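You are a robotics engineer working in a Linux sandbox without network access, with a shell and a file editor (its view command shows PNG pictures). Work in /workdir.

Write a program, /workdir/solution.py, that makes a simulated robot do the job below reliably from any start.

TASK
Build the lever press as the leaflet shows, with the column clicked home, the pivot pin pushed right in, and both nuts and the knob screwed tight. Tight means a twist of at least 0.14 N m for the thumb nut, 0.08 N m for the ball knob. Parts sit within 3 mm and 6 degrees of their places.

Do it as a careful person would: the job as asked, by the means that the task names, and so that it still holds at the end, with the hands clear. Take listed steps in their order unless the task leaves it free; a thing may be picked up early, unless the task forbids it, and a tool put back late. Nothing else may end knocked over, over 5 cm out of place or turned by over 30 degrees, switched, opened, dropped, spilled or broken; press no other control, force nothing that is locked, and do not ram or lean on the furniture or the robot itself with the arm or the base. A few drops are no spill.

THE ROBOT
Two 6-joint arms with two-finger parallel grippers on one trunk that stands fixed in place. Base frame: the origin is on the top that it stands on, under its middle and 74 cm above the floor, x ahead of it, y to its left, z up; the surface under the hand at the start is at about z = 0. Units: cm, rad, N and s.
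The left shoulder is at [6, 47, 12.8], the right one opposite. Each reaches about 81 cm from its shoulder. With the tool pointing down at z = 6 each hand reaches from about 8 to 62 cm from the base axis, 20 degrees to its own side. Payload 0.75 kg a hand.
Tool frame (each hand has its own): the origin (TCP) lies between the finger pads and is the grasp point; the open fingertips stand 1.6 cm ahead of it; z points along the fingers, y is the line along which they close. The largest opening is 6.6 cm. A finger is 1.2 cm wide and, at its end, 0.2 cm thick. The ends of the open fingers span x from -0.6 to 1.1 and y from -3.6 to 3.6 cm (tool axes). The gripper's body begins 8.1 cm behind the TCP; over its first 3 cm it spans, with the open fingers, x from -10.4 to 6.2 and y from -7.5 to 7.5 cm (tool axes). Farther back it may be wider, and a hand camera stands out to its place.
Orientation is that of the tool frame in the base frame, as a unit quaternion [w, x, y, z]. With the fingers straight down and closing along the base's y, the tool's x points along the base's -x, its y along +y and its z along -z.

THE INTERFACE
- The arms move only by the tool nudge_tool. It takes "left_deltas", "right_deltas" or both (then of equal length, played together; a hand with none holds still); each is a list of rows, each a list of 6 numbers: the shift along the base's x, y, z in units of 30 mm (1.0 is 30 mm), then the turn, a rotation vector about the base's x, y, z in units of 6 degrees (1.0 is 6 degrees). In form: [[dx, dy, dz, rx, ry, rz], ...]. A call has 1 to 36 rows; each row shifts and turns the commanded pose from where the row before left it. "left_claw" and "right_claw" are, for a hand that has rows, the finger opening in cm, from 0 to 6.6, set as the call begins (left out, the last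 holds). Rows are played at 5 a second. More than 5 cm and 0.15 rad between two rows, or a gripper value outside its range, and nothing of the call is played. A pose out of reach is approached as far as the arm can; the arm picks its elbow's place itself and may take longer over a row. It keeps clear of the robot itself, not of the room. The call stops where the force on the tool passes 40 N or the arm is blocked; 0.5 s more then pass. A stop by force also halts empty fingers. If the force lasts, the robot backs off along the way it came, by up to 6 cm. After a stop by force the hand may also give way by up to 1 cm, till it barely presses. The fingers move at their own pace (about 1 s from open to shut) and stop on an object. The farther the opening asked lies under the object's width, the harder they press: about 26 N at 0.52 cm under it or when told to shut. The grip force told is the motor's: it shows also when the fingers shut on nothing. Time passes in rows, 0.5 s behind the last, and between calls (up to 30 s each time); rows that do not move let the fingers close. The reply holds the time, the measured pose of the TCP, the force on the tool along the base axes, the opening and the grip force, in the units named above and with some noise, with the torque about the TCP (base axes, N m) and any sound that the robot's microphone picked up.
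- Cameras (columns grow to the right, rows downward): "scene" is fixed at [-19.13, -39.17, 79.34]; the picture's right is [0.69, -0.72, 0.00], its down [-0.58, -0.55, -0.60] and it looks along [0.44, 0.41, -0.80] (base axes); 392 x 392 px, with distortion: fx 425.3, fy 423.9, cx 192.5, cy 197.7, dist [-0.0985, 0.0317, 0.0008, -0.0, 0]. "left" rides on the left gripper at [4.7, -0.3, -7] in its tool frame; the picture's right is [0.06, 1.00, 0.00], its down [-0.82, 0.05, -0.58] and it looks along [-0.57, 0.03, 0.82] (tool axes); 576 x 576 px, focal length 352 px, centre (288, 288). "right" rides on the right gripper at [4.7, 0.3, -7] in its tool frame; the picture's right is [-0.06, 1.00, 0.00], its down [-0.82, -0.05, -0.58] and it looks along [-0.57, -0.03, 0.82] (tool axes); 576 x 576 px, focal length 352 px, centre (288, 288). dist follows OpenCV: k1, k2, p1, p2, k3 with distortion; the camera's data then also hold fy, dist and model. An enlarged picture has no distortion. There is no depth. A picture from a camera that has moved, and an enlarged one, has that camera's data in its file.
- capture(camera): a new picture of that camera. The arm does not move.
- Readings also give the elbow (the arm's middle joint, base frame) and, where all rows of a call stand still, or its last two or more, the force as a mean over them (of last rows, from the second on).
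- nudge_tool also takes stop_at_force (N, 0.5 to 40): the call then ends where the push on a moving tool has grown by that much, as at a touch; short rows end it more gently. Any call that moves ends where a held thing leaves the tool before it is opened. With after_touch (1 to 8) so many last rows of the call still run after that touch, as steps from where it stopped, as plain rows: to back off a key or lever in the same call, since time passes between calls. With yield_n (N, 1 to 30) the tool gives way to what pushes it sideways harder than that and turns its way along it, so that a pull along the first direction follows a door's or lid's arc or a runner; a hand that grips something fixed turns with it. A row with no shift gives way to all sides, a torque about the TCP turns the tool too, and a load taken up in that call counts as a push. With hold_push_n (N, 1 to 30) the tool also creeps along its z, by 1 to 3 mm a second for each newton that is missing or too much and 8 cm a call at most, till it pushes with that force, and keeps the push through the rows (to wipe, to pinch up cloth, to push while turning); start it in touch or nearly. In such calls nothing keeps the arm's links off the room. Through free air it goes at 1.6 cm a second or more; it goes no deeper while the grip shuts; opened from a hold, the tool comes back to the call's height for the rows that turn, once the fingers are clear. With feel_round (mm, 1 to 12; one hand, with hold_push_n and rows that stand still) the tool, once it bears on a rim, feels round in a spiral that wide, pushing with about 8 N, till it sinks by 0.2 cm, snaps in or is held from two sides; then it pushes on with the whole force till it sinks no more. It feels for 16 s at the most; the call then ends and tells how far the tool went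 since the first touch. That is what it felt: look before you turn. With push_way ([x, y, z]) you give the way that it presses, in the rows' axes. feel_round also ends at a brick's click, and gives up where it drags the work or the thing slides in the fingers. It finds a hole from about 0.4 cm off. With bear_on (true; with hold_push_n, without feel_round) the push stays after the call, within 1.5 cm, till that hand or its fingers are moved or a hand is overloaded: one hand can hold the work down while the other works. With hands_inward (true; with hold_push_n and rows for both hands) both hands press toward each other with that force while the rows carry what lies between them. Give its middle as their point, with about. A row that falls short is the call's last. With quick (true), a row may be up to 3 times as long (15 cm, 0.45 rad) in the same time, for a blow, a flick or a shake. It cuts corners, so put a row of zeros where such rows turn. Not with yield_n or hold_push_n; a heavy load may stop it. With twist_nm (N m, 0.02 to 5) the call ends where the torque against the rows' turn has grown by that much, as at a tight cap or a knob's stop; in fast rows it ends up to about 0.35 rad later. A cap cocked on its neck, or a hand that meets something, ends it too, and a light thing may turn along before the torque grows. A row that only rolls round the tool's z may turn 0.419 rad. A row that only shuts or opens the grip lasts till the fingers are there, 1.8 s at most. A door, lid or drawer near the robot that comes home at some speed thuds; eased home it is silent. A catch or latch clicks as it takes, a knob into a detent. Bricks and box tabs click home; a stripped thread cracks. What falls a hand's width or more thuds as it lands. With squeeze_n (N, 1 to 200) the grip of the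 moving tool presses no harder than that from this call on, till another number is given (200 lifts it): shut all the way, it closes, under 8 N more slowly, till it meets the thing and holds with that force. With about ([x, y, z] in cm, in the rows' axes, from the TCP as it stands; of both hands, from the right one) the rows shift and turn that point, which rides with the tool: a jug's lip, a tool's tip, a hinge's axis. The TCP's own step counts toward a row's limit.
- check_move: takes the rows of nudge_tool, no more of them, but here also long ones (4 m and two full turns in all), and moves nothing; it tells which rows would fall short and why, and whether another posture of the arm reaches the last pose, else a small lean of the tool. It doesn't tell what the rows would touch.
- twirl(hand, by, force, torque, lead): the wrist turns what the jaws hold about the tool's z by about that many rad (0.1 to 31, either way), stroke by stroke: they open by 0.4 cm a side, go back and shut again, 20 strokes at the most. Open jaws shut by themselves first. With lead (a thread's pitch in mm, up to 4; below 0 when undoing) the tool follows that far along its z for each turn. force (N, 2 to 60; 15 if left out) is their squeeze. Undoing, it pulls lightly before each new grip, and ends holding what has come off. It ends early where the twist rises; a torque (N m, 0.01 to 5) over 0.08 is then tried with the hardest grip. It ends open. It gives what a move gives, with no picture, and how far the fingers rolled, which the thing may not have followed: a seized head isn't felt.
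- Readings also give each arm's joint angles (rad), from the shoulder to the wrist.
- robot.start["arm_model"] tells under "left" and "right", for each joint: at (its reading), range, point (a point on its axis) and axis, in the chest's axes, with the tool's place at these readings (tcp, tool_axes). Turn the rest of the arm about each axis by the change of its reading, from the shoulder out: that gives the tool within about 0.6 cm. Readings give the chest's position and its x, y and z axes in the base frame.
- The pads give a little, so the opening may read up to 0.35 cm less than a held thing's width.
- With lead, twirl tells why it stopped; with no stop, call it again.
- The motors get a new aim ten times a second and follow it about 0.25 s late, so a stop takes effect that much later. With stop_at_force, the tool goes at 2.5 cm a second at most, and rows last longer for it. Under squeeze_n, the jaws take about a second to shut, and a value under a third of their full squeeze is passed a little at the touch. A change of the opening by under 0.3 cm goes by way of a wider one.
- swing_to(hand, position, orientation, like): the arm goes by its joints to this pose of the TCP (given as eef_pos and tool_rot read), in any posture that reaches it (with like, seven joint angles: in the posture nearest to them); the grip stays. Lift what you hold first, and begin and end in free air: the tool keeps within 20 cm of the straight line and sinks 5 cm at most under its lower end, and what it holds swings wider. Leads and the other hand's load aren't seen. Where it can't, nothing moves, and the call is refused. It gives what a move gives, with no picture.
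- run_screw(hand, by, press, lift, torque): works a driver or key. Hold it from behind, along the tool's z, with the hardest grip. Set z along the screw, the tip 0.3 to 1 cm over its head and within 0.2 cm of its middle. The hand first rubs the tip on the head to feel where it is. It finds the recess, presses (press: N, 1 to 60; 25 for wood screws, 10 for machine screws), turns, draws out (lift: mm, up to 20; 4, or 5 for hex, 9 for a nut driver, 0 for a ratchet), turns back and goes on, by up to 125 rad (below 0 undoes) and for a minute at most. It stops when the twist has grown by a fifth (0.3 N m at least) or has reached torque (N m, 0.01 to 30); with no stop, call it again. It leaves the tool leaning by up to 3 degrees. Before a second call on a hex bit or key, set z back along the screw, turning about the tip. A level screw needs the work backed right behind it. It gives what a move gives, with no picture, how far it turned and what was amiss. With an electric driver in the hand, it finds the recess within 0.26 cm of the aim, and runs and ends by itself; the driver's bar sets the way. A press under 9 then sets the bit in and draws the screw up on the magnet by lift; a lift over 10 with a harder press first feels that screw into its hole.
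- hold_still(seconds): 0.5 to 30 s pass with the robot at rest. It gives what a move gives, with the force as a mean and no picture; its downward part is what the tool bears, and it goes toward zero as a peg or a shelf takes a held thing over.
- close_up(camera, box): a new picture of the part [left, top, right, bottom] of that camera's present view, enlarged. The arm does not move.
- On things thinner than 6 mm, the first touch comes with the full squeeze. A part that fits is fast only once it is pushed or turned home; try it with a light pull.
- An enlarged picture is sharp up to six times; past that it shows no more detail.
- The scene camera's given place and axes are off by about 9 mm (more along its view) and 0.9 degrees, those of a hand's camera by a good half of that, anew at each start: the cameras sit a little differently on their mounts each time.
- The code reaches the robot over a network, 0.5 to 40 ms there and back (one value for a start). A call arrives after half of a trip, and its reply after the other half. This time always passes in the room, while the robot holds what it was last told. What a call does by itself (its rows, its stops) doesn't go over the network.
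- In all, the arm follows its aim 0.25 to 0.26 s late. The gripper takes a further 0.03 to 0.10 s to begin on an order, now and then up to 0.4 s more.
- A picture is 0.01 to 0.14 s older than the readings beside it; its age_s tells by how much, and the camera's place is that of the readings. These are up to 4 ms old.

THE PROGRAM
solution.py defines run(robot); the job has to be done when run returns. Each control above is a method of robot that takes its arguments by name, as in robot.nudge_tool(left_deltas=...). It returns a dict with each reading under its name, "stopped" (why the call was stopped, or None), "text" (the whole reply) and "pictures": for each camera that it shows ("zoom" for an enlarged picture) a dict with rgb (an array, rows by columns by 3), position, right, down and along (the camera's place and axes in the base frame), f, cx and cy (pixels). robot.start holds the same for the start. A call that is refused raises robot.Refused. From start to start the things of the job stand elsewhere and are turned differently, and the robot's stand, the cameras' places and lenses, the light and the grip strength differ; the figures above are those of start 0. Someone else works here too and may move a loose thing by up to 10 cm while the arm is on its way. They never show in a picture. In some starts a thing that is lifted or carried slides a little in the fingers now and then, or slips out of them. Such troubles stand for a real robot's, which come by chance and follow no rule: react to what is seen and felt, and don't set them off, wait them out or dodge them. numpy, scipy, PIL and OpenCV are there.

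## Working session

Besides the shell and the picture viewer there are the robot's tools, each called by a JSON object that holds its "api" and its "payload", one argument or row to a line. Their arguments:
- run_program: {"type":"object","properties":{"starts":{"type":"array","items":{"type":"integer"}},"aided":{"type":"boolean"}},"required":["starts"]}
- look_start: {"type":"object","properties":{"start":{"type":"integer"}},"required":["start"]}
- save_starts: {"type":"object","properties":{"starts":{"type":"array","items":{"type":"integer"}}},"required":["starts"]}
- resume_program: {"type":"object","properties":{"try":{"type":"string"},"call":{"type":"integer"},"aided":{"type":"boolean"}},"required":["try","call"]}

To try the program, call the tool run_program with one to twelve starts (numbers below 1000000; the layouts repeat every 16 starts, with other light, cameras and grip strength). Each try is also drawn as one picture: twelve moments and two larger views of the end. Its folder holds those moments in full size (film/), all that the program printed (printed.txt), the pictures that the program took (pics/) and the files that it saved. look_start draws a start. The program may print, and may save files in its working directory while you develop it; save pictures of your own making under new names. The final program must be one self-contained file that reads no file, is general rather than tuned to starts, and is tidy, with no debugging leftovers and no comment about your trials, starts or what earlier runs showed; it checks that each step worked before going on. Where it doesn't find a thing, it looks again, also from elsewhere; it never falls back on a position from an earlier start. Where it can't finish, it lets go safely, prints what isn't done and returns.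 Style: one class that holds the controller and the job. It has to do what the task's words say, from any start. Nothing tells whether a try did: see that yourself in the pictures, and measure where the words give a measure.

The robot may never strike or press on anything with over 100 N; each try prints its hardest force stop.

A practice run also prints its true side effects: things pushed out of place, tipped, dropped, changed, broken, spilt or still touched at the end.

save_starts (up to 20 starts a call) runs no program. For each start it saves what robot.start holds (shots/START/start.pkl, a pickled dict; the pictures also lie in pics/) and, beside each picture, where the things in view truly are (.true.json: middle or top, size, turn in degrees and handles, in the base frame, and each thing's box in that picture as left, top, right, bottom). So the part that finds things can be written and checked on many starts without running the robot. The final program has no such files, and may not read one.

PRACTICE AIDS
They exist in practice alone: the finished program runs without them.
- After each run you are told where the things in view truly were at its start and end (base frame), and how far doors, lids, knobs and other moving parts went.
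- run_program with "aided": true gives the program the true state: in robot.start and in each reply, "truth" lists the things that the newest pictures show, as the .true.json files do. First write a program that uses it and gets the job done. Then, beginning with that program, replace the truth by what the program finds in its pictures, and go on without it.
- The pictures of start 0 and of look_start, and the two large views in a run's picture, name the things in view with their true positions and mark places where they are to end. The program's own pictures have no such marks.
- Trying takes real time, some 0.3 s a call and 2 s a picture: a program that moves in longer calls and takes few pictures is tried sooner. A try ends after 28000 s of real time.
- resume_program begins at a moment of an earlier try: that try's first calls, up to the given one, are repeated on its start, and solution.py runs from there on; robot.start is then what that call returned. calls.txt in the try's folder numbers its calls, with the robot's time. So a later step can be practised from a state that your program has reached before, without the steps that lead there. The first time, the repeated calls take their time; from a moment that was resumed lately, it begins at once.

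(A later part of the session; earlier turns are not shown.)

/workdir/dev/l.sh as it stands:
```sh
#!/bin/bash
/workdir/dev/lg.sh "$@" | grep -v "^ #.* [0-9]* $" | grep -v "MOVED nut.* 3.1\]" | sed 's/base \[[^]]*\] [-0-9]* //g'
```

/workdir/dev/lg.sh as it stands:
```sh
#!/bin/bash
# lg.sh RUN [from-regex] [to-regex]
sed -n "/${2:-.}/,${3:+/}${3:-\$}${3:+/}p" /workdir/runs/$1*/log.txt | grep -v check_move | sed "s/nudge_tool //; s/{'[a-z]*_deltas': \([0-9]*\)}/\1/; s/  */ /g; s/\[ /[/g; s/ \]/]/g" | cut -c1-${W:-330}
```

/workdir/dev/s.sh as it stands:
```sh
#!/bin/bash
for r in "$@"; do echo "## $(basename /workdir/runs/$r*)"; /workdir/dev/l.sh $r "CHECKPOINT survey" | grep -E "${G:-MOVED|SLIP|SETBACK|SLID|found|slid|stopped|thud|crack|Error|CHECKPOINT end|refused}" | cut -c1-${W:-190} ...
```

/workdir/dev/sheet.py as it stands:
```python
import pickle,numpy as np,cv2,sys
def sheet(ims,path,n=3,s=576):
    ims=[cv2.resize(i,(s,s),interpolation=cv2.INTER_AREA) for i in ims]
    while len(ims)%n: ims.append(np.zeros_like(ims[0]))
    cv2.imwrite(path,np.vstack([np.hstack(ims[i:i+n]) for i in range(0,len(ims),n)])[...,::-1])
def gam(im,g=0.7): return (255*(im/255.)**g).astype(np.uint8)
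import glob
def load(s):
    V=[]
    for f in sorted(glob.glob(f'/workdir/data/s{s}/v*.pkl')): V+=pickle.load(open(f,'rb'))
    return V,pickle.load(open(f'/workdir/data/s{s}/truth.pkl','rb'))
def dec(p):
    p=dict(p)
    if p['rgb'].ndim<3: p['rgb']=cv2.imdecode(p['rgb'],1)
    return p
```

```bash
cd /workdir; G="MOVED|SLIP|SETBACK|SLID|stopped|thud|crack|Error|refused" N=14 W=170 dev/s.sh 059_start{32,33,35,37,38,41,45,47}
```

```text
## 059_start32
 SLIP nut #273 [2.5 0.77 8.81] tool [10. 28. 10.] at [9.6, 31.7, 0.7] tilt 0 w 0.0
 #273 l t=242 24 [10.51 28.19 10.04] F [2.9 -14.6 -0.9] w 0.0 25 stopped in row 8 (left hand): the held thing left the tool
 SETBACK the nut slipped out of the fingers
 MOVED spring #930..931 [17.1 -10.8 1.1] 49.0 -> [20.3 -13. 1.1] 50.0 tilt 1 tools [22. 38. 27.] [16. -11. 6.]
 MOVED spring #931..932 [20.3 -13. 1.1] 50.0 -> [21.8 -14. 1.1] 49.0 tilt 0 tools [22. 38. 27.] [16. -11. 4.]
 SETBACK the spring is not where it was
 SETBACK the pin is not home
 SETBACK the pin is not where it was
## 059_start33
 #834 r t=1122 4 [8.69 -26.54 1.64] F [0.2 0.6 -0.3] w 2.58 0 stopped in row 1 (right hand): the force on the tool passed its limit at 40 N (the readings are from after t
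 SETBACK the fingers missed the pin
## 059_start35
 SLIP nut #123 [4.26 -0.17 3.94] tool [19. -1. 7.] at [17.8, 2.5, 2.1] tilt 0 w 0.0
 #123 l t=220 22 [19.07 -1.65 7.13] F [6.1 -20.8 0.1] w 0.0 22 stopped in row 18 (left hand): the held thing left the tool
 SETBACK the nut slipped out of the fingers
 SLIP nest #468 [-0.54 -0.7 -0.06] tool [21. -4. 8.] at [20.7, -4.5, 6.8] tilt 0 w 2.19
 SLIP column #550 [-0.07 -1.09 -0.11] tool [22. -1. 24.] at [22.3, -1.5, 18.9] tilt 10 w 1.54
 SLIP head #621 [0.61 -0.76 0.15] tool [15. -1. 23.] at [15.2, -1.4, 18.7] tilt 1 w 2.77
 SLIP knob #983 [0.58 0.42 -0.02] tool [18. 3. 24.] at [18.6, 2.5, 23.3] tilt 0 w 2.85
## 059_start37
 SLIP nut #154 [6.12 -0. 6.2] tool [12. 17. 8.] at [10.3, 22.3, 0.9] tilt 40 w 0.0
 #154 l t=217 24 [12.16 15.69 8.] F [3. -11.9 -0.6] w 0.0 21 stopped in row 9 (left hand): the held thing left the tool
 SETBACK the nut slipped out of the fingers
 MOVED bush #254..255 [10.3 -29.8 1.9] 36.0 -> [17.5 -26.8 1.9] 35.0 tilt 0 tools [22. 37. 27.] [4. -28. 30.]
 SETBACK the nut has slid in the fingers
 MOVED base #472..473 [19.3 -1.8 1.9] 132.0 -> [20.7 0.5 1.9] 137.0 tilt 0 tools [21. 1. 4.] [22. -38. 27.]
 MOVED plate #472..473 [19. -1.5 1.9] -48.0 -> [20.4 0.9 1.9] -43.0 tilt 0 tools [21. 1. 4.] [22. -38. 27.]
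 SETBACK the nut has left its stud
 SLIP guard #732 [0.5 -0.14 0.47] tool [18. 3. 14.] at [18.1, 2.6, 10.6] tilt 1 w 0.37
 SETBACK the bush is not where it was
 SETBACK the pin is not home
## 059_start38
 SLID TRUE [15.11 -46. 3.1] yaw 3 tilt 22 z [2.8, 7.1] 0
 SETBACK the plate has slid in the fingers
 MOVED plate #99..100 [8.3 8.9 3.5] 179.0 -> [8.3 8. 0.5] 180.0 tilt 0 tools [8. 9. 5.] [22. -37. 27.]
 SETBACK the plate is not where it was
 MOVED spring #754..755 [40.9 -31.6 1.1] 106.0 -> [47.4 -32.9 1.1] 104.0 tilt 0 tools [22. 38. 27.] [22. -38. 27.]
 SETBACK the spring is not where it was
 MOVED spring #756..757 [47.5 -32.9 1.1] 104.0 -> [49. -33.2 1.1] 104.0 tilt 0 tools [22. 38. 27.] [42. -31. 7.]
## 059_start41
 SETBACK the column has slid in the fingers
 SLIP knob #976 [-0.33 -0.63 0.01] tool [26. -3. 24.] at [26.1, -2.4, 23.3] tilt 1 w 2.77
## 059_start45
 SLIP bush #577 [-0.72 -0.12 -0.16] tool [33. -16. 16.] at [32.7, -16.0, 14.4] tilt 0 w 2.48
 SETBACK the pin is not home
## 059_start47
 #61 l t=134 9 [38.6 0.08 3.27] F [-6.6 10.1 -2.7] w 4.44 25 stopped in row 9 (left hand): the force on the tool passed its limit at 40 N (the readings are from after the
 SLIP plate #86 [1.51 -0.09 7.79] tool [26. 3. 10.] at [27.8, 3.9, 1.3] tilt 24 w 0.0
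 #86 l t=173 33 [26.28 2.21 10.27] F [-4. 8.8 -2.] w 0.0 20 stopped in row 20 (left hand): the held thing left the tool
 SETBACK the plate slipped out of the fingers
 SLID TRUE [-11.22 -4.26 3.2] yaw 4 tilt 26 z [3.8, 6.4] 0
```

```bash
cd /workdir; for s in 32 33 37 45; do echo "## $s"; dev/l.sh 059_start$s "CHECKPOINT lever" | grep -E "=====|took|push|gap|SETBACK|settled|found" | sed 's/ z \[.*//' | cut -c1-120 | head -24; done
```

```text
## 32
 ===== pin right 3.2 (0, 8) False False
 took [0.03 -0.04 -0.2] 1.86
 settled [2.82 -2.03 0.05] TRUE [0.18 -3.51 0.2] yaw -1 tilt 88
 push [1.34 1.33 1.93] TRUE [0.19 -1.43 0.] yaw -2 tilt 88
 push [0.34 0.63 1.23] TRUE [0.17 -0.71 0.] yaw -2 tilt 88
 push [-0.5 0.29 0.89] TRUE [0.16 -0.35 0.] yaw -2 tilt 88
 push [0.49 0.26 0.39] TRUE [0.16 -0.35 0.] yaw 0 tilt 89
 push [-0.5 0.24 0.84] TRUE [0.24 -0.29 0.] yaw -1 tilt 88
 push [0.44 0.24 0.37] TRUE [0.24 -0.29 0.] yaw 0 tilt 89
 push [-0.5 0.23 0.83] TRUE [0.24 -0.29 0.1] yaw -1 tilt 88
 push [0.43 0.23 0.36] TRUE [0.24 -0.29 0.] yaw 0 tilt 89
 push [-0.5 0.22 0.82] TRUE [0.24 -0.29 0.1] yaw -1 tilt 88
 push [0.42 0.21 0.34] TRUE [0.24 -0.29 0.] yaw 0 tilt 89
 push [-0.5 0.22 0.82] TRUE [0.24 -0.29 0.1] yaw -1 tilt 88
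 push [0.42 0.2 0.8] TRUE [0.24 -0.29 0.] yaw 0 tilt 89
 gap [0.4 0.42] TRUE [0.16 -0.35 0.] yaw 0 tilt 91
 SETBACK the pin is not home
 ===== pin right 5.4 (0, 16) False True
 SETBACK the pin is not where it was
 found base 0.7 [23.97 0.37 1.9] [0. 0. 1.]
 found truly [24.0, 0.3, 1.9] yaw 55.0 tilt 0 believed tilt 0
 gap [0.06] TRUE [0.16 -0.35 0.] yaw 0 tilt 91
 ===== knob right 4.4 (0, 0) [0. 0. 1. 11. 6. 0.] False
 took [-0.01 -0.02 -0.11] 2.82
## 33
 ===== pin right 3.1 (0, 16) False False
 took [-0.11 -0.11 -0.03] 2.58
 SETBACK the fingers missed the pin
 found pin 0.68 [9.66 -27.52 0.87] [-0. -0. 1.]
 found truly [9.8, -27.4, 0.9] yaw -120.0 tilt 90 believed tilt 0
 ===== pin right 3.7 (0, 8) False False
 took [0.02 0.02 -0.11] 1.88
 settled [0.46 3.44 -0.01] TRUE [0.09 -3.47 -0.1] yaw -1 tilt 89
 push [1.33 1.32 1.36] TRUE [0.13 -1.35 0.] yaw -1 tilt 89
 push [0.33 0.25 0.26] TRUE [0.2 -0.24 0.] yaw -1 tilt 88
 push [-0.5 -0.19 0.02] TRUE [0.15 0.16 0.] yaw 0 tilt 88
 push [-0.75 -0.42 0.02] TRUE [0.22 0.37 0.1] yaw 0 tilt 88
 gap [0.01] TRUE [0.16 0.06 0.] yaw 0 tilt 91
 ===== knob right 3.9 (0, 30) [0. 0. 1. 14. 0. 0.] False
 took [0. -0.01 -0.01] 2.88
 ===== knob right 0.4 (0, 0) False False
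 took [-0.07 -0.12 -0.29] 2.79
 settled [-0. 0.04 1.64] TRUE [0.21 -0.06 1.65] yaw 28 tilt 1
 gap [0.06] TRUE [0.21 -0.06 -0.25] yaw 29 tilt 1
 gap [0.06] TRUE [0.17 -0.04 -0.1] yaw 0 tilt 92
## 37
 ===== pin right 3.3 (0, 16) False False
 took [-0.18 0.01 -0.12] 1.85
 settled [2.34 2.5 0.02] TRUE [0.19 -3.37 -0.] yaw 1 tilt 88
 push [1.33 1.33 1.32] TRUE [0.15 -1.32 -0.] yaw 1 tilt 88
 push [0.33 0.33 0.37] TRUE [0.17 -0.33 -0.] yaw 1 tilt 88
 push [-0.5 -0.14 0.02] TRUE [0.11 0.17 -0.] yaw 1 tilt 88
 push [-0.75 -0.45 0.02] TRUE [0.11 0.45 0.1] yaw 1 tilt 88
 gap [0.21 0.17] TRUE [0.1 -0.11 -0.] yaw 1 tilt 91
 SETBACK the pin is not home
 ===== pin right 6.0 (0, 16) False True
 took [-0.06 -0.03 -0.29] 1.88
 push [-0.5 -0.13 0.02] TRUE [0.11 0.17 -0.] yaw 0 tilt 90
 push [-0.75 -0.33 0.09] TRUE [0.11 0.31 0.1] yaw 1 tilt 90
 gap [0.16] TRUE [0.17 -0.04 -0.] yaw 1 tilt 91
 ===== knob right 6.4 (0, 8) [0. 0. 1. 8. -9. 0.] False
 took [0.05 0.02 -0.09] 2.85
 ===== knob left 3.1 (0, 0) False False
 took [-0.06 0.14 -0.42] 2.68
 settled [-0.02 -0. 1.57] TRUE [0.29 0.3 1.45] yaw -124 tilt 1
 gap [0.12] TRUE [0.21 -0.19 -0.25] yaw 42 tilt 2
 gap [0.21 0.24] TRUE [0.17 -0.19 -0.] yaw 1 tilt 92
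 ===== pin right 10.9 (1, 16) [0. 0. 1. 8.56 -11.68 0.87] True
 took [-0.17 -0.06 0.04] 4.82
 push [-0.5 -0.13 0.09] TRUE [0.11 0.31 -0.] yaw 1 tilt 91
## 45
 ===== pin right 2.8 (0, 16) False False
 took [-0.04 0.03 -0.08] 1.85
 settled [3.16 -1.49 0.] TRUE [0.17 -3.56 0.] yaw 1 tilt 89
 push [1.41 1.45 1.54] TRUE [0.19 -1.54 0.] yaw 1 tilt 89
 push [0.41 0.47 0.53] TRUE [0.16 -0.56 0.] yaw 1 tilt 89
 push [-0.5 0.38 0.53] TRUE [0.2 -0.43 0.] yaw 1 tilt 88
 push [0.13 0.31 0.52] TRUE [0.16 -0.34 0.] yaw 2 tilt 89
 push [-0.5 0.29 0.53] TRUE [0.16 -0.34 0.] yaw 1 tilt 88
 push [0.13 0.28 0.49] TRUE [0.16 -0.34 0.1] yaw 2 tilt 88
 push [-0.5 0.27 0.52] TRUE [0.16 -0.34 0.] yaw 1 tilt 88
 push [0.12 0.27 0.49] TRUE [0.16 -0.34 0.] yaw 2 tilt 88
 push [-0.5 0.28 0.52] TRUE [0.16 -0.34 0.] yaw 1 tilt 88
 push [0.12 0.25 0.48] TRUE [0.16 -0.34 0.1] yaw 2 tilt 88
 push [-0.5 0.25 0.51] TRUE [0.16 -0.34 0.1] yaw 2 tilt 88
 push [0.11 0.23 0.47] TRUE [0.16 -0.34 0.1] yaw 2 tilt 88
 gap [0.45 0.49] TRUE [0.16 -0.34 0.] yaw 1 tilt 90
 SETBACK the pin is not home
 ===== pin right 4.1 (0, 8) False True
 took [-0.01 -0.03 0.27] 1.84
 push [-0.5 0.05 0.12] TRUE [0.12 -0.02 0.1] yaw 0 tilt 87
 push [-0.75 0.01 0.1] TRUE [0.12 -0.02 0.1] yaw 0 tilt 87
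 gap [0.09] TRUE [0.12 -0.02 0.] yaw 0 tilt 91
 ===== knob right 3.1 (0, 0) [0. 0. 1. 29. 0. 0.] False
 took [0.05 -0.02 -0.14] 2.85
```

```bash
cd /workdir; dev/lg.sh 059_start45 "CHECKPOINT lever" | grep -A22 " settled" | head -30 | cut -c1-170; dev/lg.sh 059_start32 "SETBACK the pin is not where" | grep -E "fit#|gap" | head -12; cat dev/vz.py
```

```text
 settled [3.16 -1.49 0.] TRUE [0.17 -3.56 0.] yaw 1 tilt 89 z [17.0, 18.9] base [15.8, 0.7] 64 0
 #787 r t=997 6 [18.85 -4.63 18.92] F [-3.1 -21.8 -9.6] w 1.86 33 
 entered [2.2 -0.98 0.04] TRUE [0.18 -2.44 0.] yaw 1 tilt 89 z [17.0, 19.0] base [15.8, 0.7] 64 0
 entered [2.2 -0.98 0.04] TRUE [0.18 -2.44 0.] yaw 1 tilt 89 z [17.0, 19.0] base [15.8, 0.7] 64 0
 fit#788 pin held 0.70 len 13 [0. -0. 0.01] [-0.19 0.02 -0.24]
 entered [2.21 -0.96 0.04] TRUE [0.18 -2.44 0.] yaw 1 tilt 89 z [17.0, 19.0] base [15.8, 0.7] 64 0
 #789 r t=999 5 [17.99 -4.23 18.91] F [-2.2 -21.9 -7.4] w 1.86 33 
 fit#790 head 0.73 len 17 [0.01 0.21 0.03] [0.64 0.39 -0.32]
 fit#790 pin held 0.73 len 12 [0.01 0.01 -0.08] [-0.28 -1.76 -0.38]
 push [1.41 1.45 1.54] TRUE [0.19 -1.54 0.] yaw 1 tilt 89 z [17.0, 19.0] base [15.8, 0.7] 64 0
 #791 r t=1001 6 [17.13 -3.81 18.9] F [-2. -23.4 -7.2] w 1.86 33 
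 fit#792 head 0.69 len 10 [0.01 -0.04 0.07] [0.31 0.24 -0.02]
 fit#792 pin held 0.77 len 10 [-0. 0. -0.] [-0.24 -2.31 0.52]
 push [0.41 0.47 0.53] TRUE [0.16 -0.56 0.] yaw 1 tilt 89 z [17.0, 19.0] base [15.8, 0.7] 64 0
 #793 r t=1002 5 [17.02 -3.81 18.94] F [3.2 -23.7 -6.4] w 1.86 33 
 fit#794 head 0.64 len 11 [-0.06 0.09 0.08] [0.18 0.29 0.17]
 fit#794 pin held 0.77 len 10 [0. 0. -0.] [-0.22 -2.52 0.6]
 push [-0.5 0.38 0.53] TRUE [0.2 -0.43 0.] yaw 1 tilt 88 z [17.0, 19.0] base [15.8, 0.7] 64 0
 #795 r t=1006 17 [16.97 -3.77 18.96] F [3.1 -11.9 -7.2] w 1.86 33 
 fit#796 head 0.65 len 11 [-0.01 0.06 0.06] [-0. 0.27 -0.11]
 fit#796 pin held 0.75 len 10 [0. 0.01 -0.03] [-0.49 -2.29 0.39]
 push [0.13 0.31 0.52] TRUE [0.16 -0.34 0.] yaw 2 tilt 89 z [17.0, 19.0] base [15.8, 0.7] 64 0
 #797 r t=1008 4 [16.95 -3.75 18.98] F [0.4 -27.8 -7.8] w 1.86 33 
--
 settled [-0. 0. 1.58] TRUE [0.24 0.25 1.35] yaw -142 tilt 1 z [20.2, 22.9] base [15.8, 0.7] 64 0
 #918 l t=1146 6 [18.47 6.71 21.26] F [2.5 -6.8 12.] w 2.88 33 
 entered [0.05 0.03 0.58] TRUE [0.24 0.25 0.35] yaw -142 tilt 3 z [19.1, 22.0] base [15.8, 0.7] 64 0
 entered [0.05 0.03 0.58] TRUE [0.24 0.25 0.35] yaw -142 tilt 3 z [19.1, 22.0] base [15.8, 0.7] 64 0
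 fit#919 knob held 0.82 len 9 [-0. 0. 0.01] [-0.02 -0. -0.01]
 entered [0.05 0.03 0.59] TRUE [0.24 0.25 0.35] yaw -142 tilt 3 z [19.1, 22.0] base [15.8, 0.7] 64 0
 fit#1254 base 0.68 len 49 [0.21 -0.18 -0.1] [0.72 -0.72 0.78]
 fit#1254 base 0.75 len 80 [-0.11 -0.08 0.03] [-0.23 -0.27 0.21]
 fit#1254 base 0.74 len 94 [-0. -0.08 -0.03] [-0.3 0.17 0.06]
 fit#1257 head 0.74 len 61 [-0.02 -0.06 -0.03] [-0.28 0.9 0.45]
 fit#1257 pin 0.45 len 9 [-0.05 -0.06 0.04] [-0.64 -0.12 -1.17]
 gap [0.06] TRUE [0.16 -0.35 0.] yaw 0 tilt 91 z [16.7, 19.3] base [24.0, 0.3] 55 0
 fit#1294 knob 0.86 len 9 [0.02 0.11 -0.07] [0.03 -0. 0.]
 fit#1297 knob 0.87 len 9 [0.01 0.02 0.07] [-0.01 0. 0.]
 fit#1301 knob 0.83 len 9 [-0.01 -0.02 0.05] [0.01 -0.01 -0.]
 fit#1304 knob held 0.91 len 9 [-0.01 0.11 0.11] [-0.23 -0. -0.01]
 fit#1309 knob held 0.93 len 7 [-0. -0.01 -0.16] [0.19 -0.01 -0.]
 fit#1315 knob 0.88 len 9 [-0.3 -0.16 0.02] [-0.12 0.22 -0.09]
# vz.py RUN n1 n2 ... : zoomed crops of overlays round the drawn points
import sys,glob;sys.path.insert(0,'/workdir/dev')
from sheet import *
d=sorted(glob.glob(f'/workdir/runs/{sys.argv[1]}*'))[-1];L=[]
for n in sys.argv[2:]:
    im=cv2.imread(f'{d}/v{int(n):04d}.jpg')[...,::-1].astype(int)
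    m=((im[...,2]>200)&(abs(im[...,0]-im[...,1])>90));ys,xs=np.nonzero(m)
    c=np.array([xs.min()+xs.max(),ys.min()+ys.max()])/2;r=max(np.ptp(xs),np.ptp(ys))*.65+15
    L.append(cv2.resize(cv2.getRectSubPix(im.astype(np.uint8),(int(2*r),)*2,tuple(c)),(480,480),interpolation=cv2.INTER_CUBIC))
sheet(L,'/workdir/tmp/a.png',min(len(L),3),480)
```

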